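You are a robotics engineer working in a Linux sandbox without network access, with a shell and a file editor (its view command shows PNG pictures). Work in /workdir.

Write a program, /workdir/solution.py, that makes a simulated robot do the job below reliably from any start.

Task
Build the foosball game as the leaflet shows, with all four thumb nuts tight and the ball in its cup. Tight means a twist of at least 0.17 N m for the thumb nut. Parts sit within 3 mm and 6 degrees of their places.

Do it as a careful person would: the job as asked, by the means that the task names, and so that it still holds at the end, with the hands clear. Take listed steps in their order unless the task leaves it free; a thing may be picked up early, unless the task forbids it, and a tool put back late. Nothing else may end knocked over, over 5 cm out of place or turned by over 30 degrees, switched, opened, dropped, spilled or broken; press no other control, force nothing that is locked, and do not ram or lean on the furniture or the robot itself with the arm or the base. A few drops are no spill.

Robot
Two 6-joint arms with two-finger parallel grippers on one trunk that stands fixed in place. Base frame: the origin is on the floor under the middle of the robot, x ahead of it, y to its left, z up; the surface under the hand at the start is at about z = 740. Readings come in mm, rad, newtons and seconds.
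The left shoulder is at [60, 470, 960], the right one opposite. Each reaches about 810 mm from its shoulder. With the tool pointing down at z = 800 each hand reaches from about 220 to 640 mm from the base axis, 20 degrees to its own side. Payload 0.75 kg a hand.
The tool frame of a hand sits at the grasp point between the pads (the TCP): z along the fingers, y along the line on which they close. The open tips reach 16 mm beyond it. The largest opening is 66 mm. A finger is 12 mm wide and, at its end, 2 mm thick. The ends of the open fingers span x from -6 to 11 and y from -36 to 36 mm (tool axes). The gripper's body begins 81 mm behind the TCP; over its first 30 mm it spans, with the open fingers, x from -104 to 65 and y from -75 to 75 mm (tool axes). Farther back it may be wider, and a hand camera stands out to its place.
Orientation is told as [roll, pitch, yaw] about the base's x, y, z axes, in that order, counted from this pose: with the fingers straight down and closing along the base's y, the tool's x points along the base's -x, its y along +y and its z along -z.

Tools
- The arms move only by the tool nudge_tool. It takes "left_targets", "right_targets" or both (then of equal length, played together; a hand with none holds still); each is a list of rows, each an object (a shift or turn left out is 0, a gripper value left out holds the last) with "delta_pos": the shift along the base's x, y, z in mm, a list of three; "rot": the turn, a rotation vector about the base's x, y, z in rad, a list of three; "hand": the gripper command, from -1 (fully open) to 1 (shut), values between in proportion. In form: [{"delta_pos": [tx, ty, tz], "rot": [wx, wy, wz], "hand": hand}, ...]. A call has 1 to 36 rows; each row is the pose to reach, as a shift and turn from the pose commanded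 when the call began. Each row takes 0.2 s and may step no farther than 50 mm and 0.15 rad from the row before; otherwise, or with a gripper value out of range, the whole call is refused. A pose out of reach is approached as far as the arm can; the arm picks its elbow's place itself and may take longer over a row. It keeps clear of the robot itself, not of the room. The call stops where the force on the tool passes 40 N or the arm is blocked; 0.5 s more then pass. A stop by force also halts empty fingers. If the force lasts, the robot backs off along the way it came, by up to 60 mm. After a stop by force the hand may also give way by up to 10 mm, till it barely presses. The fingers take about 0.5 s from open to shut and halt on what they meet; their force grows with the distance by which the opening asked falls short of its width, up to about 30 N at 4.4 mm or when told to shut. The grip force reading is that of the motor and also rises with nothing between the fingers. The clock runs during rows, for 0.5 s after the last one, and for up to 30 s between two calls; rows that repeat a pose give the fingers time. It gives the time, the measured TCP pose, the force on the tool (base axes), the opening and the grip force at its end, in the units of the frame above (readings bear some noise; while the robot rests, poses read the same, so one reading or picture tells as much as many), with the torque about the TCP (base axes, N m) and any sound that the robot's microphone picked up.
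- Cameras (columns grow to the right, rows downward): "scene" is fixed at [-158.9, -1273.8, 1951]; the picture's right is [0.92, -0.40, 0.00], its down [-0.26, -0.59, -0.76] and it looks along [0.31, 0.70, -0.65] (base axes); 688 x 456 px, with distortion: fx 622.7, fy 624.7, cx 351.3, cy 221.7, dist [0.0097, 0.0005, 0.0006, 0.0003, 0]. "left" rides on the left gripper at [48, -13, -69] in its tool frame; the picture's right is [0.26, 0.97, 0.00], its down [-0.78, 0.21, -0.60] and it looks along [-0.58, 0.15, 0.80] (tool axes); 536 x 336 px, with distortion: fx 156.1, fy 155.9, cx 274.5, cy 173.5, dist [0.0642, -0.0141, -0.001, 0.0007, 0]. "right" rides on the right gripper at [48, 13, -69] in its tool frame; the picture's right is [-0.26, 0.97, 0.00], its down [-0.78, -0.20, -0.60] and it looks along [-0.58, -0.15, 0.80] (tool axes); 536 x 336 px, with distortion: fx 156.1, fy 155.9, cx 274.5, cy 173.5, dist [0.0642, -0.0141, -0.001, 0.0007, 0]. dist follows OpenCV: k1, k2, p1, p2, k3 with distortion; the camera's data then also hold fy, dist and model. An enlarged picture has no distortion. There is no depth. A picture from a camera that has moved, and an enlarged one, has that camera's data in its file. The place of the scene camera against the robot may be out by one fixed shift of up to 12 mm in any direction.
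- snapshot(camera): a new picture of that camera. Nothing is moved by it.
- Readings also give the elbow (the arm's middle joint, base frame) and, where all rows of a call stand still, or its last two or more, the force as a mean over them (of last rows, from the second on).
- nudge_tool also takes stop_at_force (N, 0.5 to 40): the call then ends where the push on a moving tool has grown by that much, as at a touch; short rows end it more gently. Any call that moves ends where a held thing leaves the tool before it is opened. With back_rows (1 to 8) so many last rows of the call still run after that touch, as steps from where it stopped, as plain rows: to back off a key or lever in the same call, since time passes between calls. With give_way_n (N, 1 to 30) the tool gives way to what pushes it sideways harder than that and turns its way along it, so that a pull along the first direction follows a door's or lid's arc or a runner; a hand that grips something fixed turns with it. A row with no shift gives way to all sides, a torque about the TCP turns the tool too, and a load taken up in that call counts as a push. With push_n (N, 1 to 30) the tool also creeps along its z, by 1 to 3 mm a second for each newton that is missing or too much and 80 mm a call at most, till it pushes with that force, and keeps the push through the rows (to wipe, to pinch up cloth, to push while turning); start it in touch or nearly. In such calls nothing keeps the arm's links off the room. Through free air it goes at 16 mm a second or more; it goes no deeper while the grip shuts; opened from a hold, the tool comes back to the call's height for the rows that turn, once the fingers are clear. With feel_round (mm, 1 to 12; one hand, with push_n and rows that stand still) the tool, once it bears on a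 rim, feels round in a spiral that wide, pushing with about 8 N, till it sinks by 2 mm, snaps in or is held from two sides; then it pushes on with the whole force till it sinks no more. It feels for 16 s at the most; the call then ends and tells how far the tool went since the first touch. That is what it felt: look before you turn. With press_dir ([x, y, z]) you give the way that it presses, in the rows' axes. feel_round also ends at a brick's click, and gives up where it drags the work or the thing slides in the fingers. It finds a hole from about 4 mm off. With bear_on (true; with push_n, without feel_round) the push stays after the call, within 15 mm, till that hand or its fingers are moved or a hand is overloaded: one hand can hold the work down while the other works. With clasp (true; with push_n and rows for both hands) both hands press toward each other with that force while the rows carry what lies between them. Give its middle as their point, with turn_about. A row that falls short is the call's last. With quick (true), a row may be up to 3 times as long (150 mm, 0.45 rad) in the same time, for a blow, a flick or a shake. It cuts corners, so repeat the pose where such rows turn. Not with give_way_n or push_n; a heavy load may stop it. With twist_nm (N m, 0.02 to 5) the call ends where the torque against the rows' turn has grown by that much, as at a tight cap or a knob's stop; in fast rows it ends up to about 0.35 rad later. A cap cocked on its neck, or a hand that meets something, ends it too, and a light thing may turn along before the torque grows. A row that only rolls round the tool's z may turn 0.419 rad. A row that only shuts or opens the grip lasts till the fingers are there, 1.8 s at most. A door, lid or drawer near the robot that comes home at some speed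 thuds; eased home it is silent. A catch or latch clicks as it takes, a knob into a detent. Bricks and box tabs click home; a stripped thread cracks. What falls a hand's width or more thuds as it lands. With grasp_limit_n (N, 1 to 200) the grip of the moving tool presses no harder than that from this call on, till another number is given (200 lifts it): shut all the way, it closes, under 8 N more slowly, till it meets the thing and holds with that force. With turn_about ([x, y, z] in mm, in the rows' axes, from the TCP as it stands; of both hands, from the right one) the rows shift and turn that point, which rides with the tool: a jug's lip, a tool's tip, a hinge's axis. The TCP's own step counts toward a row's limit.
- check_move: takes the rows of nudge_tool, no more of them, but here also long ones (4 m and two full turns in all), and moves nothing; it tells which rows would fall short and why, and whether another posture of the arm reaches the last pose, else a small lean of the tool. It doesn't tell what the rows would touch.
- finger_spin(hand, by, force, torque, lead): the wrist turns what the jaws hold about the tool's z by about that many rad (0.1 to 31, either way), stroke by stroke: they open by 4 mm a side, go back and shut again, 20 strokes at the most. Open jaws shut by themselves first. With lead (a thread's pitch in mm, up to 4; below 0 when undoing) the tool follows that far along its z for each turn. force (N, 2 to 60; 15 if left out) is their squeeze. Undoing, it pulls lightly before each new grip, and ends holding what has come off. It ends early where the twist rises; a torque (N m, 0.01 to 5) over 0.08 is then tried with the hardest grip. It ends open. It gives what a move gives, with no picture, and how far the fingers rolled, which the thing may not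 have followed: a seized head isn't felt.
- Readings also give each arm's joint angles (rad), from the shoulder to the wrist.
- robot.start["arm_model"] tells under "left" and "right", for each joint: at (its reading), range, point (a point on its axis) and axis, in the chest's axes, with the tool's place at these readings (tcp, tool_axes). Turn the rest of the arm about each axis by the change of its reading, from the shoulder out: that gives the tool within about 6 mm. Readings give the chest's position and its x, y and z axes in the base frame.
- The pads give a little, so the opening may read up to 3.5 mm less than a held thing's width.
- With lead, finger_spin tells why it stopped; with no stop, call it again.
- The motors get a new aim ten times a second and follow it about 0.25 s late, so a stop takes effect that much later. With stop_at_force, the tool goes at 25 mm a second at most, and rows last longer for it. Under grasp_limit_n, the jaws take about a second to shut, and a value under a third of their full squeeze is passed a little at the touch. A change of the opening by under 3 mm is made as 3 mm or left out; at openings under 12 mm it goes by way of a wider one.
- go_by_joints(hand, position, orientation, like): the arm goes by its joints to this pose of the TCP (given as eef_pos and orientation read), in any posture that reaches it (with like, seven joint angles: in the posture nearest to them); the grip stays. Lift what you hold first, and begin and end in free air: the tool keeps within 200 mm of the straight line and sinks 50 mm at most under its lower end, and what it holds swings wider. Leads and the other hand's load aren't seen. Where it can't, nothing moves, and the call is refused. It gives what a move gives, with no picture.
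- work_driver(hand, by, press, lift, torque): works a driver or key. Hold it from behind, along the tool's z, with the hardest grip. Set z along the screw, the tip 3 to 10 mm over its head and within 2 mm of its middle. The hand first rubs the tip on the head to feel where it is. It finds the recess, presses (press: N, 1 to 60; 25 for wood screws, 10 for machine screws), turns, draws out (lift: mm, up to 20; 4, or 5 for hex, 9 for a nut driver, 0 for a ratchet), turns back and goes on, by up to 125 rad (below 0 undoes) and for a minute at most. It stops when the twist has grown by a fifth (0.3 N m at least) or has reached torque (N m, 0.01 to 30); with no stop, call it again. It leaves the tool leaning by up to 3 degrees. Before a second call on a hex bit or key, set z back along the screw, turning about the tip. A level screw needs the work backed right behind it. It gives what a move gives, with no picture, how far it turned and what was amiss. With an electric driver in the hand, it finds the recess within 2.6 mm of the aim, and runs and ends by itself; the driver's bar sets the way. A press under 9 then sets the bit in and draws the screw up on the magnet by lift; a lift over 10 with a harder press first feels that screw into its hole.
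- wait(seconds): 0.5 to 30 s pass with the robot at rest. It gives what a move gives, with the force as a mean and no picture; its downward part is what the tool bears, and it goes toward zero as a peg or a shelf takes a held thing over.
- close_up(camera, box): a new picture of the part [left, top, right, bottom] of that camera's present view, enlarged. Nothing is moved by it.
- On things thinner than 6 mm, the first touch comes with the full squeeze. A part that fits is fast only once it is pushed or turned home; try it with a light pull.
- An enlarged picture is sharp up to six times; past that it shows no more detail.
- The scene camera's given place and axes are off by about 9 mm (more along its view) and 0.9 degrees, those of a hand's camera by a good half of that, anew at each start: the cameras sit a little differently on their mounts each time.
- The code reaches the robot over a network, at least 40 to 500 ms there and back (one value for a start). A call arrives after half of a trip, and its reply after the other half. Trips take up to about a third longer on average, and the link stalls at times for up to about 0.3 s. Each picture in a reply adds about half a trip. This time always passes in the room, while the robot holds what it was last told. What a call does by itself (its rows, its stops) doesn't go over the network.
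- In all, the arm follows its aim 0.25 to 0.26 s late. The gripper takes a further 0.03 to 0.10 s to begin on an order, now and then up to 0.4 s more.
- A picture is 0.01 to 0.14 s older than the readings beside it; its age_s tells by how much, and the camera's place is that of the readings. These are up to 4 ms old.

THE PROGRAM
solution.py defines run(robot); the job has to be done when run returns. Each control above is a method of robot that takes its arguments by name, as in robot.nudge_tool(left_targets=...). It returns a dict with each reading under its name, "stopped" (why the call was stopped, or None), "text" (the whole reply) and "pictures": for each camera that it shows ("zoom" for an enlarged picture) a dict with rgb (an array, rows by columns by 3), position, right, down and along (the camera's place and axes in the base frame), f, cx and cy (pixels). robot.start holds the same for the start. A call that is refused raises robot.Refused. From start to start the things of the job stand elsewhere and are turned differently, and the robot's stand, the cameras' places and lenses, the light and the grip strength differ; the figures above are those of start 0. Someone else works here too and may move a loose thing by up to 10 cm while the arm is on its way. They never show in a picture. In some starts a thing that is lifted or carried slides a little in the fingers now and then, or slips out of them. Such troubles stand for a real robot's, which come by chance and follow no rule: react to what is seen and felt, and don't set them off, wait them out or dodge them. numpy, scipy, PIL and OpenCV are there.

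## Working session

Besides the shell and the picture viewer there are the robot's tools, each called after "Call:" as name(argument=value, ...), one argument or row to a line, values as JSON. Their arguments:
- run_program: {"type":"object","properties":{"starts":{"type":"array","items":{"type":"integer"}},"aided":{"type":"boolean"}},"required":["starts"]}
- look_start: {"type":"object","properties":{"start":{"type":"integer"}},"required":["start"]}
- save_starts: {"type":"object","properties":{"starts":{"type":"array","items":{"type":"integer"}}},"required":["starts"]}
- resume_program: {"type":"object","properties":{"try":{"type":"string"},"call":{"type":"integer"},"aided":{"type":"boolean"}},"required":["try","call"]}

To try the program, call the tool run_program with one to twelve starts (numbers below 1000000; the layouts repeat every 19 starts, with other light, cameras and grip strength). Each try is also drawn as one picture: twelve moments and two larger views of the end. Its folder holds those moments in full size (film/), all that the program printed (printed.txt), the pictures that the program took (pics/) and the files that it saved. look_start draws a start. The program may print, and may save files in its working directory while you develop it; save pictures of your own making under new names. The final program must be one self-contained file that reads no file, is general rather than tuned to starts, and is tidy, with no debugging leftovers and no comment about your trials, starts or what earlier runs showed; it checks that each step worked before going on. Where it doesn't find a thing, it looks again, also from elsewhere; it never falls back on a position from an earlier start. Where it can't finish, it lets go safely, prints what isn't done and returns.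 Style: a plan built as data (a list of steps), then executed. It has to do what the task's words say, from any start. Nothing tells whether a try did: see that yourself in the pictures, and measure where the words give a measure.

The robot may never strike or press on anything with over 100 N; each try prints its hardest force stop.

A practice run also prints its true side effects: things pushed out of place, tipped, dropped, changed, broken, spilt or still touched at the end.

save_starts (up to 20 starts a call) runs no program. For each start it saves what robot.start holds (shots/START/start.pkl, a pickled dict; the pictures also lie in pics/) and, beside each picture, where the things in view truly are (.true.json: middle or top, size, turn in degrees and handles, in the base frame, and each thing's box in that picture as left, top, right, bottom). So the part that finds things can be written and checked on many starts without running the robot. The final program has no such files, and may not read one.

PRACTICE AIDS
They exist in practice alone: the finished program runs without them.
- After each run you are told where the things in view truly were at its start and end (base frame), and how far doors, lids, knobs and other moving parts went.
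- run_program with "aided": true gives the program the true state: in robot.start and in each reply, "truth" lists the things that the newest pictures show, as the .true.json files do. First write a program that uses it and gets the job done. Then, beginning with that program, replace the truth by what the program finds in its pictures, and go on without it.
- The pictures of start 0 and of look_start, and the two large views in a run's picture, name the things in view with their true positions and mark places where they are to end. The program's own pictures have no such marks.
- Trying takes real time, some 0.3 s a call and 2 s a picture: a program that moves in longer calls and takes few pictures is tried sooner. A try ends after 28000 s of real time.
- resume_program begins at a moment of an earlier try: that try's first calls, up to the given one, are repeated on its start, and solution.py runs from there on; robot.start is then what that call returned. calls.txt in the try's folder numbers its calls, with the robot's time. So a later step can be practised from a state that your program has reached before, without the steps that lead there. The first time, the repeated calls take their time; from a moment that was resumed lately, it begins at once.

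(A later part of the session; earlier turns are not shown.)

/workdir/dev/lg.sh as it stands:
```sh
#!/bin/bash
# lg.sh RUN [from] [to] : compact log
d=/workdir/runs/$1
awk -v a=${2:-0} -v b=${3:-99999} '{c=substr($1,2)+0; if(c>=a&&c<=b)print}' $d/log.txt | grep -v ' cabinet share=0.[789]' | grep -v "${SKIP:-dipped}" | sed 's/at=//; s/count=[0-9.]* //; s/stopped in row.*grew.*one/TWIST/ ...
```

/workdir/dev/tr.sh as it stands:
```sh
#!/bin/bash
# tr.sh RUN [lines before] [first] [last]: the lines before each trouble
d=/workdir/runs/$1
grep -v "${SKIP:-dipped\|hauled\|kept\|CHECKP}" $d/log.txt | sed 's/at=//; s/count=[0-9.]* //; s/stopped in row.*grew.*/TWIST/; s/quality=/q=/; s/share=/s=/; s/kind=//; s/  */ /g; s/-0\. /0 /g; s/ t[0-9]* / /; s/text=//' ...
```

Call:
run_program(
  starts=[3,5,7,11,13,1,27,29],
  aided=true,
)

```text
start 3: the program ran to its end; ended at 1919 s after 1393 calls; force stops 0; side effects: none; picture: runs/042_start3/film.png
truly, at the start (base frame, mm): foosball cabinet middle [470.0, -64.0, 791.0], turned 7.0 degrees; red keeper rod middle [404.0, 370.0, 787.0], turned -72.0 degrees; blue forward rod middle [464.0, 334.0, 787.0], turned 108.0 degrees; red forward rod middle [436.0, 270.0, 787.0], turned -72.0 degrees; blue keeper rod middle [496.0, 234.0, 787.0], turned 108.0 degrees; side rail middle [450.0, -243.0, 762.0], turned 0.0 degrees; goal middle [302.0, -342.0, 773.0], turned -11.0 degrees; red score bar middle [492.0, -373.0, 760.0], turned 0.0 degrees; side rail middle [450.0, -287.0, 762.0], turned 0.0 degrees; goal middle [423.0, -465.0, 768.0], turned 71.0 degrees; blue score bar middle [547.0, -424.0, 760.0], turned 174.0 degrees; yellow ball middle [585.0, -370.0, 758.0], turned -90.0 degrees; thumb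 nut middle [316.0, -454.0, 748.0], turned 141.0 degrees; thumb nut middle [452.0, -345.0, 756.0], turned 71.0 degrees; thumb nut middle [384.0, -370.0, 756.0], turned 3.0 degrees; thumb nut middle [411.0, -331.0, 756.0], turned 180.0 degrees
truly, at the end (base frame, mm): foosball cabinet middle [362.0, -44.0, 791.0], turned -76.0 degrees; red keeper rod middle [329.0, 53.0, 803.0], turned -76.0 degrees; blue forward rod middle [389.0, 0.0, 803.0], turned 104.0 degrees; red forward rod middle [361.0, -79.0, 803.0], turned -76.0 degrees; blue keeper rod middle [424.0, -139.0, 803.0], turned 104.0 degrees; side rail middle [451.0, -21.0, 828.0], turned 104.0 degrees; goal middle [338.0, 106.0, 789.0], turned 104.0 degrees; red score bar middle [340.0, 96.0, 834.0], turned 105.0 degrees; side rail middle [298.0, -60.0, 828.0], turned -76.0 degrees; goal middle [412.0, -188.0, 789.0], turned -76.0 degrees; blue score bar middle [409.0, -177.0, 834.0], turned -76.0 degrees; yellow ball middle [278.0, -65.0, 807.0], turned -23.0 degrees; thumb nut middle [469.0, -89.0, 842.0], turned -56.0 degrees; thumb nut middle [434.0, 46.0, 842.0], turned -37.0 degrees; thumb nut middle [316.0, -128.0, 842.0], turned -58.0 degrees; thumb nut middle [281.0, 7.0, 842.0], turned 87.0 degrees
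red forward rod: the red forward rod is not in its seat
left: []
off: red keeper rod [3, 2, 0] t9; red forward rod [-1, 1, 0] t9; blue forward rod [-1, -1, 0] t9; blue keeper rod [2, 0, 0] t9; ball in its cup [0, -2, 0] t102
done 15
calls 1393 t 1918 cpu 228

start 5: the program ran to its end; ended at 2477 s after 1626 calls; force stops 0; side effects: none; picture: runs/042_start5/film.png
truly, at the start (base frame, mm): foosball cabinet middle [546.0, 20.0, 791.0], turned -178.0 degrees; red keeper rod middle [514.0, 475.0, 787.0], turned -99.0 degrees; blue forward rod middle [552.0, 415.0, 787.0], turned 81.0 degrees; red forward rod middle [499.0, 371.0, 787.0], turned -99.0 degrees; blue keeper rod middle [536.0, 311.0, 787.0], turned 81.0 degrees; side rail middle [500.0, -133.0, 762.0], turned -1.0 degrees; goal middle [475.0, -229.0, 773.0], turned -91.0 degrees; red score bar middle [538.0, -264.0, 760.0], turned -1.0 degrees; side rail middle [499.0, -177.0, 762.0], turned -1.0 degrees; goal middle [473.0, -295.0, 773.0], turned -91.0 degrees; blue score bar middle [584.0, -265.0, 760.0], turned -1.0 degrees; yellow ball middle [631.0, -264.0, 758.0], turned -91.0 degrees; thumb nut middle [369.0, -229.0, 756.0], turned -91.0 degrees; thumb nut middle [357.0, -351.0, 748.0], turned 48.0 degrees; thumb nut middle [414.0, -345.0, 751.0], turned -7.0 degrees; thumb nut middle [416.0, -252.0, 756.0], turned -54.0 degrees
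truly, at the end (base frame, mm): foosball cabinet middle [375.0, 77.0, 791.0], turned -89.0 degrees; red keeper rod middle [364.0, 184.0, 803.0], turned -89.0 degrees; blue forward rod middle [412.0, 110.0, 803.0], turned 91.0 degrees; red forward rod middle [366.0, 44.0, 803.0], turned -89.0 degrees; blue keeper rod middle [412.0, -26.0, 803.0], turned 91.0 degrees; side rail middle [310.0, 77.0, 828.0], turned 91.0 degrees; goal middle [386.0, 229.0, 789.0], turned 91.0 degrees; red score bar middle [387.0, 218.0, 834.0], turned -89.0 degrees; side rail middle [468.0, 78.0, 828.0], turned 91.0 degrees; goal middle [390.0, -74.0, 789.0], turned -89.0 degrees; blue score bar middle [390.0, -63.0, 834.0], turned -89.0 degrees; yellow ball middle [289.0, 75.0, 807.0], turned -100.0 degrees; thumb nut middle [310.0, 6.0, 842.0], turned 79.0 degrees; thumb nut middle [309.0, 146.0, 842.0], turned -151.0 degrees; thumb nut middle [467.0, 148.0, 842.0], turned 142.0 degrees; thumb nut middle [468.0, 8.0, 842.0], turned 90.0 degrees
goal at the red end: the left hand is not near its aim
left: []
off: red forward rod [-2, 1, 0] t9; red keeper rod [-2, 1, 0] t9; blue keeper rod [-1, -2, 0] t9; blue forward rod [3, 0, 0] t9; ball in its cup [0, -1, 0] t3
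done 15
calls 1626 t 2477 cpu 380

start 7: the program ran to its end; ended at 1754 s after 1315 calls; force stops 0; side effects: none; picture: runs/042_start7/film.png
truly, at the start (base frame, mm): foosball cabinet middle [420.0, -17.0, 791.0], turned -90.0 degrees; red keeper rod middle [370.0, 399.0, 787.0], turned -93.0 degrees; blue forward rod middle [413.0, 343.0, 787.0], turned 87.0 degrees; red forward rod middle [364.0, 294.0, 787.0], turned -93.0 degrees; blue keeper rod middle [407.0, 238.0, 787.0], turned 87.0 degrees; side rail middle [400.0, -243.0, 762.0], turned 0.0 degrees; goal middle [378.0, -340.0, 773.0], turned -90.0 degrees; red score bar middle [442.0, -373.0, 760.0], turned 0.0 degrees; side rail middle [422.0, -275.0, 762.0], turned 0.0 degrees; goal middle [378.0, -406.0, 773.0], turned -90.0 degrees; blue score bar middle [488.0, -373.0, 760.0], turned 0.0 degrees; yellow ball middle [535.0, -370.0, 758.0], turned -90.0 degrees; thumb nut middle [272.0, -342.0, 756.0], turned -90.0 degrees; thumb nut middle [273.0, -454.0, 748.0], turned 12.0 degrees; thumb nut middle [533.0, -438.0, 756.0], turned 117.0 degrees; thumb nut middle [312.0, -362.0, 756.0], turned 71.0 degrees
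truly, at the end (base frame, mm): foosball cabinet middle [339.0, 10.0, 791.0], turned -106.0 degrees; red keeper rod middle [357.0, 113.0, 803.0], turned -106.0 degrees; blue forward rod middle [384.0, 35.0, 803.0], turned 74.0 degrees; red forward rod middle [320.0, -22.0, 803.0], turned -107.0 degrees; blue keeper rod middle [344.0, -103.0, 803.0], turned 73.0 degrees; side rail middle [428.0, -17.0, 828.0], turned -106.0 degrees; goal middle [394.0, 151.0, 789.0], turned 74.0 degrees; red score bar middle [392.0, 142.0, 834.0], turned -106.0 degrees; side rail middle [276.0, 28.0, 828.0], turned 74.0 degrees; goal middle [310.0, -139.0, 789.0], turned -106.0 degrees; blue score bar middle [313.0, -129.0, 834.0], turned 74.0 degrees; yellow ball middle [256.0, 33.0, 807.0], turned -91.0 degrees; thumb nut middle [296.0, 95.0, 842.0], turned 163.0 degrees; thumb nut middle [447.0, 51.0, 842.0], turned -21.0 degrees; thumb nut middle [408.0, -83.0, 842.0], turned 86.0 degrees; thumb nut middle [257.0, -39.0, 842.0], turned 99.0 degrees
left: []
off: red keeper rod [1, 0, 0] t9; red forward rod [1, 1, 0] t9; blue forward rod [-1, -1, 0] t9; blue keeper rod [2, -1, 0] t9; ball in its cup [1, -1, 0] t10
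done 15
calls 1315 t 1753 cpu 202

start 11: the program ran to its end; ended at 2572 s after 1896 calls; force stops 0; side effects: mg score blue is still touched; picture: runs/042_start11/film.png
truly, at the start (base frame, mm): foosball cabinet middle [451.0, 25.0, 791.0], turned -177.0 degrees; red keeper rod middle [367.0, 474.0, 787.0], turned -82.0 degrees; blue forward rod middle [419.0, 428.0, 787.0], turned 98.0 degrees; red forward rod middle [380.0, 370.0, 787.0], turned -82.0 degrees; blue keeper rod middle [433.0, 324.0, 787.0], turned 98.0 degrees; side rail middle [367.0, -127.0, 762.0], turned 6.0 degrees; goal middle [379.0, -230.0, 773.0], turned -88.0 degrees; red score bar middle [444.0, -261.0, 760.0], turned 2.0 degrees; side rail middle [398.0, -176.0, 762.0], turned 2.0 degrees; goal middle [381.0, -296.0, 773.0], turned -88.0 degrees; blue score bar middle [494.0, -252.0, 760.0], turned -178.0 degrees; yellow ball middle [316.0, -222.0, 757.0], turned -134.0 degrees; thumb nut middle [273.0, -236.0, 756.0], turned -88.0 degrees; thumb nut middle [275.0, -292.0, 756.0], turned -88.0 degrees; thumb nut middle [322.0, -277.0, 756.0], turned 159.0 degrees; thumb nut middle [368.0, -350.0, 748.0], turned 17.0 degrees
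truly, at the end (base frame, mm): foosball cabinet middle [366.0, 20.0, 791.0], turned -25.0 degrees; red keeper rod middle [266.0, 48.0, 803.0], turned -25.0 degrees; blue forward rod middle [346.0, 56.0, 803.0], turned 155.0 degrees; red forward rod middle [395.0, -3.0, 803.0], turned -25.0 degrees; blue keeper rod middle [474.0, 1.0, 803.0], turned 155.0 degrees; side rail middle [402.0, 98.0, 828.0], turned -29.0 degrees; goal middle [510.0, -30.0, 789.0], turned -25.0 degrees; red score bar middle [244.0, 91.0, 834.0], turned 155.0 degrees; side rail middle [340.0, -39.0, 828.0], turned -24.0 degrees; goal middle [235.0, 95.0, 789.0], turned 155.0 degrees; blue score bar middle [487.0, -35.0, 840.0], turned -23.0 degrees; yellow ball middle [316.0, -222.0, 757.0], turned -134.0 degrees; thumb nut middle [403.0, -69.0, 842.0], turned -129.0 degrees; thumb nut middle [341.0, 133.0, 842.0], turned -104.0 degrees; thumb nut middle [276.0, -11.0, 842.0], turned -153.0 degrees; thumb nut middle [468.0, 75.0, 842.0], turned -58.0 degrees
goal at the red end: the goal is not as it was
rail on the plain side: the right arm was stopped: row 1 (right hand): the held thing left the tool
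rail on the cup's side: the cabinet is not where it was
rail on the cup's side: the left arm was stopped: row 2 (left hand): the held thing left the tool
nut at the blue end, plain side: the thumb nut is not where it was
blue score bar: the blue score bar would not go in
blue score bar: the blue score bar would not go in
blue score bar: the blue score bar would not go in
stopped
off: red forward rod [1, 2, 0] t7; red keeper rod [3, -6, 0] t9; blue keeper rod [1, -9, 0] t9; blue forward rod [2, -13, 0] t9; rail on the plain side [0, -6, 0] t0
done 13
calls 1896 t 2571 cpu 322

start 13: the program ran to its end; ended at 2481 s after 1403 calls; force stops 0; side effects: none; picture: runs/042_start13/film.png
truly, at the start (base frame, mm): foosball cabinet middle [466.0, -43.0, 791.0], turned -172.0 degrees; red keeper rod middle [403.0, 372.0, 787.0], turned -77.0 degrees; blue forward rod middle [460.0, 331.0, 787.0], turned 103.0 degrees; red forward rod middle [427.0, 269.0, 787.0], turned -77.0 degrees; blue keeper rod middle [484.0, 228.0, 787.0], turned 103.0 degrees; side rail middle [481.0, -279.0, 762.0], turned -3.0 degrees; goal middle [454.0, -375.0, 773.0], turned -93.0 degrees; red score bar middle [516.0, -411.0, 760.0], turned -3.0 degrees; side rail middle [479.0, -323.0, 762.0], turned -3.0 degrees; goal middle [460.0, -434.0, 773.0], turned 2.0 degrees; blue score bar middle [562.0, -414.0, 760.0], turned -3.0 degrees; yellow ball middle [408.0, -499.0, 749.0], turned 95.0 degrees; thumb nut middle [348.0, -372.0, 756.0], turned -93.0 degrees; thumb nut middle [342.0, -469.0, 756.0], turned -58.0 degrees; thumb nut middle [393.0, -374.0, 756.0], turned -93.0 degrees; thumb nut middle [406.0, -441.0, 756.0], turned 77.0 degrees
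truly, at the end (base frame, mm): foosball cabinet middle [355.0, -37.0, 791.0], turned -78.0 degrees; red keeper rod middle [326.0, 62.0, 803.0], turned -78.0 degrees; blue forward rod middle [384.0, 2.0, 803.0], turned 102.0 degrees; red forward rod middle [356.0, -75.0, 803.0], turned -78.0 degrees; blue keeper rod middle [414.0, -134.0, 803.0], turned 102.0 degrees; side rail middle [445.0, -18.0, 828.0], turned 102.0 degrees; goal middle [337.0, 113.0, 789.0], turned 102.0 degrees; red score bar middle [517.0, -412.0, 760.0], turned -2.0 degrees; side rail middle [292.0, -50.0, 828.0], turned 102.0 degrees; goal middle [400.0, -183.0, 789.0], turned -78.0 degrees; blue score bar middle [563.0, -414.0, 760.0], turned -2.0 degrees; yellow ball middle [408.0, -499.0, 749.0], turned 95.0 degrees; thumb nut middle [306.0, -119.0, 842.0], turned 69.0 degrees; thumb nut middle [455.0, 64.0, 748.0], turned -137.0 degrees; thumb nut middle [277.0, 17.0, 842.0], turned -79.0 degrees; thumb nut middle [460.0, -87.0, 842.0], turned -152.0 degrees
goal at the blue end: the fingers did not get the pin
goal at the blue end: the fingers did not get the pin
nut at the blue end, plain side: the thumb nut is not in its seat
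nut at the blue end, plain side: the thumb nut is not where it was
nut at the red end, plain side: no hand can bring a thumb nut to its seat
nut at the red end, plain side: no hand can bring a thumb nut to its seat
nut at the red end, plain side: no hand can bring a thumb nut to its seat
nut at the red end, plain side: the thumb nut is not where it was
stopped
off: red keeper rod [2, 3, 0] t9; red forward rod [2, 4, 0] t9; blue forward rod [3, -1, 0] t9; blue keeper rod [2, 0, 0] t9
done 11
calls 1403 t 2478 cpu 339

start 1: the program ran to its end; ended at 2392 s after 1582 calls; force stops 0; side effects: none; picture: runs/042_start1/film.png
truly, at the start (base frame, mm): foosball cabinet middle [466.0, 2.0, 791.0], turned -16.0 degrees; red keeper rod middle [447.0, 439.0, 787.0], turned -92.0 degrees; blue forward rod middle [492.0, 384.0, 787.0], turned 88.0 degrees; red forward rod middle [444.0, 334.0, 787.0], turned -92.0 degrees; blue keeper rod middle [489.0, 279.0, 787.0], turned 88.0 degrees; side rail middle [490.0, -183.0, 762.0], turned -4.0 degrees; goal middle [428.0, -290.0, 773.0], turned -90.0 degrees; red score bar middle [492.0, -323.0, 760.0], turned 0.0 degrees; side rail middle [450.0, -237.0, 762.0], turned 0.0 degrees; goal middle [428.0, -356.0, 773.0], turned -90.0 degrees; blue score bar middle [538.0, -323.0, 760.0], turned 0.0 degrees; yellow ball middle [568.0, -306.0, 757.0], turned 86.0 degrees; thumb nut middle [322.0, -371.0, 756.0], turned 109.0 degrees; thumb nut middle [592.0, -385.0, 756.0], turned 148.0 degrees; thumb nut middle [263.0, -248.0, 751.0], turned 100.0 degrees; thumb nut middle [416.0, -404.0, 748.0], turned 68.0 degrees
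truly, at the end (base frame, mm): foosball cabinet middle [410.0, -3.0, 791.0], turned -35.0 degrees; red keeper rod middle [321.0, 49.0, 803.0], turned -35.0 degrees; blue forward rod middle [402.0, 48.0, 803.0], turned 145.0 degrees; red forward rod middle [432.0, -30.0, 803.0], turned -35.0 degrees; blue keeper rod middle [519.0, -35.0, 803.0], turned 145.0 degrees; side rail middle [462.0, 72.0, 828.0], turned 144.0 degrees; goal middle [294.0, 95.0, 789.0], turned 145.0 degrees; red score bar middle [303.0, 89.0, 834.0], turned 144.0 degrees; side rail middle [372.0, -57.0, 828.0], turned 145.0 degrees; goal middle [541.0, -81.0, 789.0], turned -35.0 degrees; blue score bar middle [533.0, -74.0, 834.0], turned -35.0 degrees; yellow ball middle [361.0, -74.0, 807.0], turned 103.0 degrees; thumb nut middle [520.0, 32.0, 842.0], turned 48.0 degrees; thumb nut middle [429.0, -97.0, 842.0], turned 59.0 degrees; thumb nut middle [315.0, -16.0, 842.0], turned -86.0 degrees; thumb nut middle [406.0, 113.0, 842.0], turned 83.0 degrees
blue forward rod: the left arm was stopped: row 5 (left hand): the held thing left the tool
nut at the red end, plain side: the thumb nut is not where it was
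red score bar: the cabinet is not where it was
left: []
off: red keeper rod [2, 2, 0] t9; red forward rod [-1, 1, 0] t9; blue forward rod [-1, 0, 0] t9; blue keeper rod [3, -1, 0] t9; ball in its cup [1, -1, 0] t32
done 15
calls 1582 t 2391 cpu 322

start 27: the program ran to its end; ended at 2053 s after 1399 calls; force stops 0; side effects: none; picture: runs/042_start27/film.png
truly, at the start (base frame, mm): foosball cabinet middle [446.0, -68.0, 791.0], turned -95.0 degrees; red keeper rod middle [375.0, 347.0, 787.0], turned -92.0 degrees; blue forward rod middle [420.0, 293.0, 787.0], turned 88.0 degrees; red forward rod middle [372.0, 242.0, 787.0], turned -92.0 degrees; blue keeper rod middle [417.0, 188.0, 787.0], turned 88.0 degrees; side rail middle [400.0, -293.0, 762.0], turned 0.0 degrees; goal middle [378.0, -390.0, 773.0], turned -90.0 degrees; red score bar middle [442.0, -423.0, 760.0], turned 0.0 degrees; side rail middle [400.0, -337.0, 762.0], turned 0.0 degrees; goal middle [391.0, -482.0, 773.0], turned 134.0 degrees; blue score bar middle [489.0, -478.0, 760.0], turned -173.0 degrees; yellow ball middle [535.0, -420.0, 758.0], turned -90.0 degrees; thumb nut middle [260.0, -408.0, 756.0], turned -68.0 degrees; thumb nut middle [264.0, -503.0, 748.0], turned -154.0 degrees; thumb nut middle [313.0, -500.0, 750.0], turned -74.0 degrees; thumb nut middle [317.0, -418.0, 756.0], turned -33.0 degrees
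truly, at the end (base frame, mm): foosball cabinet middle [347.0, -35.0, 791.0], turned -74.0 degrees; red keeper rod middle [310.0, 63.0, 803.0], turned -75.0 degrees; blue forward rod middle [373.0, 7.0, 803.0], turned 106.0 degrees; red forward rod middle [347.0, -69.0, 803.0], turned -74.0 degrees; blue keeper rod middle [411.0, -124.0, 803.0], turned 106.0 degrees; side rail middle [436.0, -9.0, 828.0], turned -74.0 degrees; goal middle [401.0, -177.0, 789.0], turned -74.0 degrees; red score bar middle [322.0, 105.0, 834.0], turned 105.0 degrees; side rail middle [284.0, -52.0, 828.0], turned -74.0 degrees; goal middle [320.0, 115.0, 789.0], turned 106.0 degrees; blue score bar middle [398.0, -167.0, 834.0], turned -74.0 degrees; yellow ball middle [264.0, -57.0, 807.0], turned 112.0 degrees; thumb nut middle [455.0, -77.0, 842.0], turned 61.0 degrees; thumb nut middle [303.0, -120.0, 842.0], turned 177.0 degrees; thumb nut middle [417.0, 58.0, 842.0], turned 72.0 degrees; thumb nut middle [265.0, 15.0, 842.0], turned 105.0 degrees
red forward rod: the red forward rod is not in its seat
blue keeper rod: the blue keeper rod can't be seated as it is held
left: []
off: red keeper rod [1, 2, 0] t9; red forward rod [-2, 1, 0] t9; blue forward rod [2, -1, 0] t9; blue keeper rod [-2, 0, 0] t9; ball in its cup [-2, -1, 0] t53
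done 15
calls 1399 t 2052 cpu 213

start 29: the program ran to its end; ended at 2065 s after 1499 calls; force stops 0; side effects: none; picture: runs/042_start29/film.png
truly, at the start (base frame, mm): foosball cabinet middle [534.0, -66.0, 791.0], turned -88.0 degrees; red keeper rod middle [476.0, 334.0, 787.0], turned -94.0 degrees; blue forward rod middle [518.0, 278.0, 787.0], turned 86.0 degrees; red forward rod middle [468.0, 229.0, 787.0], turned -94.0 degrees; blue keeper rod middle [511.0, 173.0, 787.0], turned 86.0 degrees; side rail middle [500.0, -293.0, 762.0], turned 0.0 degrees; goal middle [469.0, -397.0, 773.0], turned 164.0 degrees; red score bar middle [478.0, -502.0, 752.0], turned 89.0 degrees; side rail middle [500.0, -337.0, 762.0], turned 0.0 degrees; goal middle [478.0, -456.0, 773.0], turned -90.0 degrees; blue score bar middle [562.0, -408.0, 760.0], turned -96.0 degrees; yellow ball middle [554.0, -457.0, 757.0], turned 31.0 degrees; thumb nut middle [373.0, -486.0, 756.0], turned 178.0 degrees; thumb nut middle [384.0, -383.0, 756.0], turned 100.0 degrees; thumb nut middle [630.0, -507.0, 751.0], turned -10.0 degrees; thumb nut middle [417.0, -448.0, 756.0], turned -90.0 degrees
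truly, at the end (base frame, mm): foosball cabinet middle [449.0, -61.0, 791.0], turned -45.0 degrees; red keeper rod middle [369.0, 5.0, 803.0], turned -45.0 degrees; blue forward rod middle [448.0, -10.0, 803.0], turned 135.0 degrees; red forward rod middle [466.0, -91.0, 803.0], turned -45.0 degrees; blue keeper rod middle [548.0, -108.0, 803.0], turned 135.0 degrees; side rail middle [514.0, 6.0, 828.0], turned -45.0 degrees; goal middle [351.0, 55.0, 789.0], turned 135.0 degrees; red score bar middle [358.0, 48.0, 834.0], turned -45.0 degrees; side rail middle [403.0, -107.0, 828.0], turned -45.0 degrees; goal middle [566.0, -158.0, 789.0], turned -45.0 degrees; blue score bar middle [559.0, -150.0, 834.0], turned -45.0 degrees; yellow ball middle [390.0, -121.0, 807.0], turned 142.0 degrees; thumb nut middle [353.0, -58.0, 842.0], turned 153.0 degrees; thumb nut middle [452.0, -157.0, 842.0], turned 161.0 degrees; thumb nut middle [464.0, 54.0, 842.0], turned 176.0 degrees; thumb nut middle [564.0, -44.0, 842.0], turned -51.0 degrees
red keeper rod: the red keeper rod is not in its seat
red forward rod: the red forward rod is not in its seat
blue keeper rod: the blue keeper rod is not in its seat
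left: []
off: red keeper rod [2, 1, 0] t9; red forward rod [-2, 1, 0] t9; blue forward rod [-2, -2, 0] t9; blue keeper rod [-2, -1, 0] t9; ball in its cup [1, 1, 0] t78
done 15
calls 1499 t 2064 cpu 442
```

```bash
cd /workdir
dev/tr.sh 042_start11 7 1 6 | cut -c1-135; grep TRUTH runs/042_start11/log.txt | cut -c1-220 | tail -9
```

```text
c237 series total=36.74 series=[]
c246 #63 goal s=0.76 weakest=0.76 (384.7,-293.2,749.3|-88 t0)
c246 #64 mesh side=-1 mesh=0.005 (384.7,-293.2,749.3|-88 t0)
c248 #65 goal s=0.23 weakest=0.24 (380.7,-293.0,756.6|-90 t2)
c248 #66 mesh side=1 mesh=0.002 (384.7,-293.2,749.3|-88 t0)
c248 leg arm=right cost=2.08 last=True start=(396.5,-292.3,803.7|2 t18) end=(507.7,-19.7,819.4|-130 t18)
c254 #67 goal s=0.069 weakest=0.036 (378.6,-285.6,755.0|88 t12)
c254 trouble the goal is not as it was
--
c488 close in miss=[ 1.12 2.09 -0.57]
c489 close in miss=[-1.55 -0.69 0.39]
c490 close in miss=[-0.5 -1.8 -0.46]
c492 shut opening=17.00 miss=[ 0.12 0.2 -0.06 -0.64 -0.28 -1.25]
c495 #157 rail s=0.27 weakest=0.27 (400.1,-171.5,782.7|-176 t8)
c495 #158 rail s=0.52 weakest=0.52 (401.9,-169.4,759.4|-176 t12)
c496 reply stopped=stopped in row 1 (right hand): the held thing left the tool; the commanded pose is now the measured one sound=None
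c496 trouble the right arm was stopped: stopped in row 1 (right hand): the held thing left the tool; the commanded pose is now the meas
--
c637 #183 cabinet s=0.71 (380.0,41.0,739.8|-172 t0)
c640 close in miss=[ 2.61 -0.52 -3.38]
c641 close in miss=[ 2.25 0.29 -1. ]
c642 close in miss=[ 1.08 -0.31 -1.75]
c644 pin opening=5.30
c650 pull pin=1 shift=[15. 25.98 0. ] gone=[13.14 25.29 0.2 ] opening=5.30 to=(387.5,59.0,740.0|-167 t0)
c651 #184 cabinet s=0.35 (387.5,54.6,740.8|-165 t0)
c651 trouble the cabinet is not where it was
--
c673 pull pin=5 shift=[15. 25.98 0. ] gone=[19. 32.84 -0.84] opening=4.80 to=(407.1,72.4,740.0|-159 t0)
c674 #187 cabinet s=0.46 (408.2,70.8,740.1|-159 t0)
c674 series total=27.28 series=[[5, 120, 6], [7, 330, 5], [4, 180, 3], [5, 180, 3]]
c681 pull pin=5 shift=[-15. 25.98 0. ] gone=[-11.63 31.91 0.58] opening=4.90 to=(398.5,86.8,740.0|-153 t0)
c682 #188 cabinet s=0.56 (399.7,84.7,740.1|-153 t0)
c682 series total=26.81 series=[[5, 120, 4], [7, 330, 5], [4, 180, 6], [4, 210, 3]]
c685 reply stopped=stopped in row 2 (left hand): the held thing left the tool; the commanded pose is now the measured one sound=None
c685 trouble the left arm was stopped: stopped in row 2 (left hand): the held thing left the tool; the commanded pose is now the measur
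--
c1428 wring twist=0.28 opening=21.40
c1429 wring twist=0.33 opening=21.40
c1430 wring twist=0.42 opening=21.90
c1434 TRUTH off=red forward rod [2, 2, 0] t9; red keeper rod [2, -6, 0] t9; blue keeper rod [2, -10, 0] t9; blue forward rod [2, -13, 0
c1434 series total=15.36 series=[]
c1438 #333 refound thumb nut q=0.39 (176.6,115.5,754.8|-9 t89)
c1442 #335 refound thumb nut q=0.42 (162.2,269.9,786.4|0 t87)
c1442 trouble the thumb nut is not where it was
--
c1731 #408 cabinet s=0.66 (372.9,37.0,739.7|-23 t0)
c1731 seen height=4.40 offset=[1.08 0.01 0.01]
c1732 dip aim=[-0.16 -0.71 0. ] tried=[-5.28 -1.37 -0.01] height=1.04
c1733 dip aim=[-0.16 -0.71 0. ] tried=[-10.5 0.39 0. ] height=0.83
c1734 dip aim=[-0.16 -0.71 0. ] tried=[-13.34 1.58 -0.01] height=-2.82
c1735 dip aim=[-0.16 -0.71 0. ] tried=[-12.91 4.59 0. ] height=-3.10
c1736 dip aim=[-0.16 -0.71 0. ] tried=[-12.54 6.38 0.01] height=-4.91
c1736 trouble the blue score bar would not go in
--
c475 t713 TRUTH off=red forward rod [1, 2, 0] t5; red keeper rod [1, 0, 0] t6; blue keeper rod [-2, 1, 0] t9; blue forward rod [-1, -2, 0] t9
c544 t815 TRUTH off=red forward rod [1, 1, 0] t5; red keeper rod [1, 0, 0] t6; blue keeper rod [-2, 1, 0] t9; blue forward rod [-1, -2, 0] t9
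c946 t1325 TRUTH off=red forward rod [2, 0, 0] t9; red keeper rod [3, -9, 0] t9; blue keeper rod [1, -10, 0] t9; blue forward rod [2, -13, 0] t9; rail on the plain side [-1, -4, 14] t8
c1111 t1540 TRUTH off=red forward rod [1, 1, 0] t9; red keeper rod [1, -8, 0] t9; blue keeper rod [2, -9, 0] t9; blue forward rod [2, -12, 0] t9; rail on the plain side [-1, -4, 14] t10
c1280 t1745 TRUTH off=red forward rod [2, 1, 0] t9; red keeper rod [2, -6, 0] t9; blue keeper rod [2, -10, 0] t9; blue forward rod [2, -13, 0] t9; rail on the plain side [0, -7, 0] t0
c1434 t1941 TRUTH off=red forward rod [2, 2, 0] t9; red keeper rod [2, -6, 0] t9; blue keeper rod [2, -10, 0] t9; blue forward rod [2, -13, 0] t9; rail on the plain side [0, -7, 0] t0
c1630 t2200 TRUTH off=red forward rod [2, 2, 0] t9; red keeper rod [3, -5, 0] t9; blue keeper rod [1, -9, 0] t9; blue forward rod [2, -13, 0] t9; rail on the plain side [0, -6, 0] t0
c1688 t2281 TRUTH off=red forward rod [2, 2, 0] t9; red keeper rod [3, -5, 0] t9; blue keeper rod [1, -9, 0] t9; blue forward rod [2, -13, 0] t9; rail on the plain side [0, -6, 0] t0
c1896 t2572 TRUTH off=red forward rod [1, 2, 0] t7; red keeper rod [3, -6, 0] t9; blue keeper rod [1, -9, 0] t9; blue forward rod [2, -13, 0] t9; rail on the plain side [0, -6, 0] t0
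```

View /workdir/runs/042_start11/film.png

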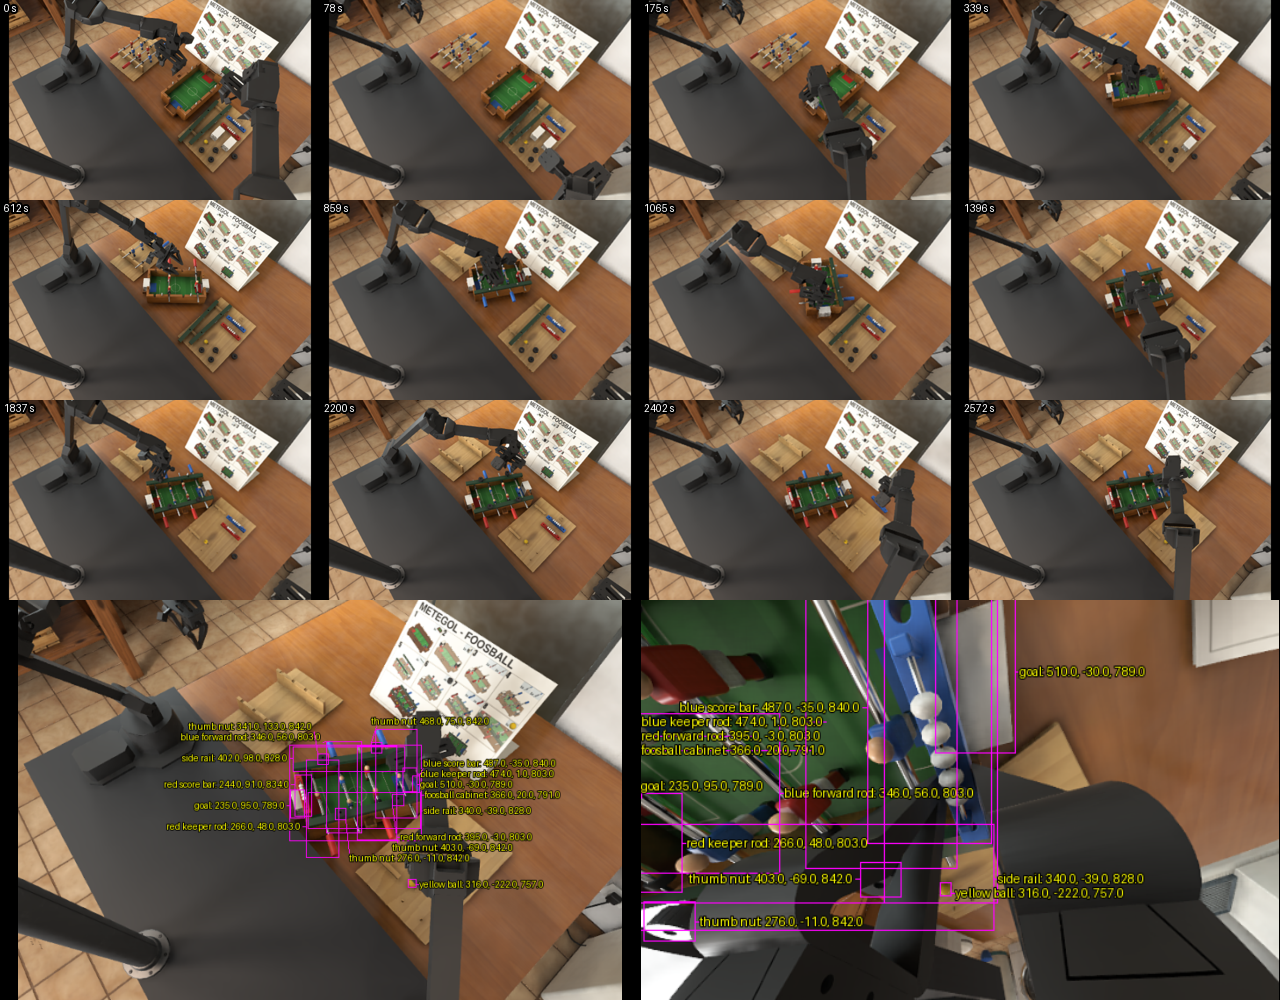

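```bash
cd /workdir && SKIP='hauled\|kept\|dipped\|series\|close in' W=120 dev/lg.sh 042_start11 544 950 | cut -d' ' -f1,3- | sed 's/shift=\[[^]]*\] //' | head -90
```

```text
c544 TRUTH off=red forward rod [1, 1, 0] t5; red keeper rod [1, 0, 0] t6; blue keeper rod [-2, 1, 0] t9; blue forwa
c544 CHECKPOINT done=7 cpu=157
c553 pin opening=4.90
c557 pull pin=4 gone=[17.02 27.33 -0.03] opening=4.90 to=(411.3,101.3,740.0|146 t0)
c558 #173 cabinet s=0.53 (412.1,100.0,740.0|147 t0)
c565 pull pin=4 gone=[32.57 23.41 -1.11] opening=4.90 to=(441.0,108.2,740.0|153 t0)
c566 #174 cabinet s=0.54 (439.4,107.2,739.7|153 t0)
c578 pin opening=5.30
c582 pull pin=3 gone=[ -0.91 -30.56 0.08] opening=5.30 to=(434.3,85.2,740.0|158 t0)
c583 #176 cabinet s=0.58 (432.2,88.8,739.5|160 t0)
c594 pin opening=4.90
c598 pull pin=7 gone=[ -3.08 -31.09 -0.88] opening=4.90 to=(429.5,73.1,740.0|166 t0)
c599 #178 cabinet s=0.49 (428.8,73.9,740.8|166 t0)
c603 pull pin=7 gone=[ -2.03 -30.37 0.22] opening=4.90 to=(425.3,58.3,740.0|171 t0)
c604 #179 cabinet s=0.51 (425.9,59.9,740.3|172 t0)
c615 pin opening=5.30
c622 pull pin=2 gone=[-34.16 -20.05 0.4 ] opening=5.30 to=(401.4,47.8,740.0|179 t0)
c630 pull pin=2 gone=[-33.97 -19.79 0.17] opening=5.30 to=(378.3,38.6,740.0|-173 t0)
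c631 #182 cabinet s=0.67 (380.3,40.1,739.8|-172 t0)
c644 pin opening=5.30
c650 pull pin=1 gone=[13.14 25.29 0.2 ] opening=5.30 to=(387.5,59.0,740.0|-167 t0)
c651 #184 cabinet s=0.35 (387.5,54.6,740.8|-165 t0)
c651 trouble text=the cabinet is not where it was
c659 #186 cabinet s=0.69 (387.9,56.1,739.8|-165 t0)
c666 pin opening=4.90
c673 pull pin=5 gone=[19. 32.84 -0.84] opening=4.80 to=(407.1,72.4,740.0|-159 t0)
c674 #187 cabinet s=0.46 (408.2,70.8,740.1|-159 t0)
c681 pull pin=5 gone=[-11.63 31.91 0.58] opening=4.90 to=(398.5,86.8,740.0|-153 t0)
c682 #188 cabinet s=0.56 (399.7,84.7,740.1|-153 t0)
c685 reply stopped=stopped in row 2 (left hand): the held thing left the tool; the commanded pose is now the measur
c685 trouble text=the left arm was stopped: stopped in row 2 (left hand): the held thing left the tool; the command
c699 pin opening=4.90
c706 pull pin=5 gone=[-11.82 30.81 0.36] opening=4.90 to=(388.3,111.9,740.0|-143 t0)
c718 pin opening=4.90
c722 pull pin=6 gone=[ 11.2 -28.07 -1.1 ] opening=4.90 to=(394.9,96.6,740.0|-136 t0)
c723 #193 cabinet s=0.57 (394.8,96.2,740.4|-136 t0)
c727 pull pin=6 gone=[ 11.86 -26.53 -0.42] opening=4.90 to=(399.7,82.1,740.0|-131 t0)
c728 #194 cabinet s=0.58 (400.0,82.7,740.2|-131 t0)
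c731 pull pin=6 gone=[14.48 -0.61 -0.09] opening=4.90 to=(412.2,85.5,740.0|-129 t0)
c732 #195 cabinet s=0.57 (411.3,85.5,739.7|-129 t0)
c734 pull pin=6 gone=[ 5.95 -10.61 -0.01] opening=4.90 to=(413.8,79.7,740.0|-127 t0)
c735 #196 cabinet s=0.56 (414.2,79.8,739.7|-127 t0)
c737 pull pin=6 gone=[ 6.69 -12.43 -0.01] opening=4.90 to=(416.7,72.8,740.0|-124 t0)
c738 #197 cabinet s=0.56 (415.9,72.9,740.2|-124 t0)
c749 pin opening=4.90
c756 pull pin=5 gone=[-23.37 18.17 0.42] opening=4.90 to=(400.8,81.2,740.0|-118 t0)
c761 pull pin=5 gone=[-16.45 22.61 -1.87] opening=4.90 to=(395.2,93.8,740.0|-113 t0)
c769 pull pin=5 gone=[-33.45 -5.76 2.71] opening=4.90 to=(369.9,81.1,740.0|-108 t0)
c772 pull pin=5 gone=[-10.03 8.73 -2.72] opening=4.90 to=(367.6,86.8,740.0|-105 t0)
c777 pull pin=5 gone=[16.31 29.08 0.81] opening=4.90 to=(384.3,114.8,740.0|-105 t0)
c789 pin opening=5.30
c793 pull pin=2 gone=[ 13.76 -23.75 -2.12] opening=5.30 to=(393.0,97.6,740.0|-100 t0)
c798 pull pin=2 gone=[ 15.78 -25.3 -1.21] opening=5.30 to=(403.8,82.7,740.0|-94 t0)
c803 pull pin=2 gone=[ 16.79 -24.76 0.76] opening=5.30 to=(413.9,68.1,740.0|-88 t0)
c816 pin opening=4.90
c820 pull pin=6 gone=[32.85 -2.85 -0.54] opening=4.90 to=(429.4,70.1,740.0|-80 t0)
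c821 #209 cabinet s=0.46 (429.1,69.6,740.1|-80 t0)
c825 pull pin=6 gone=[31.45 -2.07 0.21] opening=4.90 to=(445.1,68.6,740.0|-74 t0)
c826 #210 cabinet s=0.42 (445.5,68.5,740.5|-74 t0)
c828 pull pin=6 gone=[11.61 -0.36 -0.07] opening=4.90 to=(451.4,68.2,740.0|-72 t0)
c829 #211 cabinet s=0.43 (450.6,67.7,740.5|-72 t0)
c842 pin opening=5.30
c846 pull pin=1 gone=[-25.54 14.93 -1.22] opening=5.30 to=(433.8,78.2,740.0|-66 t0)
c851 pull pin=1 gone=[-26.81 15.03 -0.67] opening=5.30 to=(418.3,87.1,740.0|-59 t0)
c856 pull pin=1 gone=[-1.55 29.89 0.12] opening=5.30 to=(421.9,114.3,740.0|-56 t0)
c868 pin opening=4.90
c874 pull pin=4 gone=[-18.66 -27.9 -0.2 ] opening=4.90 to=(414.6,99.6,740.0|-50 t0)
c875 #217 cabinet s=0.54 (414.6,100.8,741.4|-50 t0)
c879 pull pin=4 gone=[ -4.45 -29.64 -1.77] opening=4.90 to=(416.9,82.7,740.0|-45 t0)
c880 #218 cabinet s=0.60 (415.8,85.4,739.8|-44 t0)
c884 pull pin=4 gone=[-19.27 -25.37 0.3 ] opening=4.90 to=(402.9,74.0,740.0|-38 t0)
c885 #219 cabinet s=0.57 (402.6,75.3,740.1|-38 t0)
c892 pull pin=4 gone=[-19.71 -28.54 0.19] opening=4.90 to=(388.0,62.5,740.0|-32 t0)
c893 #220 cabinet s=0.57 (388.6,64.5,740.2|-31 t0)
c898 pull pin=4 gone=[ 3.96 -15.55 0.61] opening=4.90 to=(394.1,55.7,740.0|-28 t0)
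c899 #221 cabinet s=0.60 (392.6,56.7,740.6|-28 t0)
c907 leg arm=right cost=0.85 last=True start=(422.2,-170.1,771.0|4 t0) end=(375.4,-23.9,837.0|-28 t0)
c912 #224 rail s=0.87 weakest=0.81 (398.7,-172.9,756.6|-176 t5)
c918 shut opening=17.00 miss=[ 0.02 0.23 0.08 -0.85 0.05 0.04]
c921 #225 rail s=0.80 weakest=0.76 (398.2,-173.1,784.6|-176 t6)
c924 #226 rail s=0.67 weakest=0.63 (351.1,-14.8,864.1|152 t1)
c927 #228 rail s=0.68 weakest=0.65 (356.1,-10.3,854.5|151 t0)
c929 dip aim=[0. 0. 0.] tried=[-1.01 0.16 -0.01] height=1.67
c930 dip aim=[0. 0. 0.] tried=[-0.68 0.15 0 ] height=4.21
c931 peck height=-4.51 offset=[-0.61 0.07 0 ]
c933 #230 rail s=0.66 weakest=0.65 (355.8,-11.1,837.5|152 t2)
c933 seen height=-3.15 offset=[-0.69 -0.61 0. ]
c945 #234 rail s=0.77 weakest=0.66 (356.3,-10.5,822.3|151 t3)
c945 seated miss=[[-0.1, -1.4, 0.5], [-0.1, -1.3, 0.2]]
c946 TRUTH off=red forward rod [2, 0, 0] t9; red keeper rod [3, -9, 0] t9; blue keeper rod [1, -10, 0] t9; blue fo
```

```bash
cd /workdir && python3 dev/show.py 042_start11 174p,176p,179p,182p,184p,186p,188p,189p,193p,209p,217p,221p 0.6
```

```text
(no output)
```

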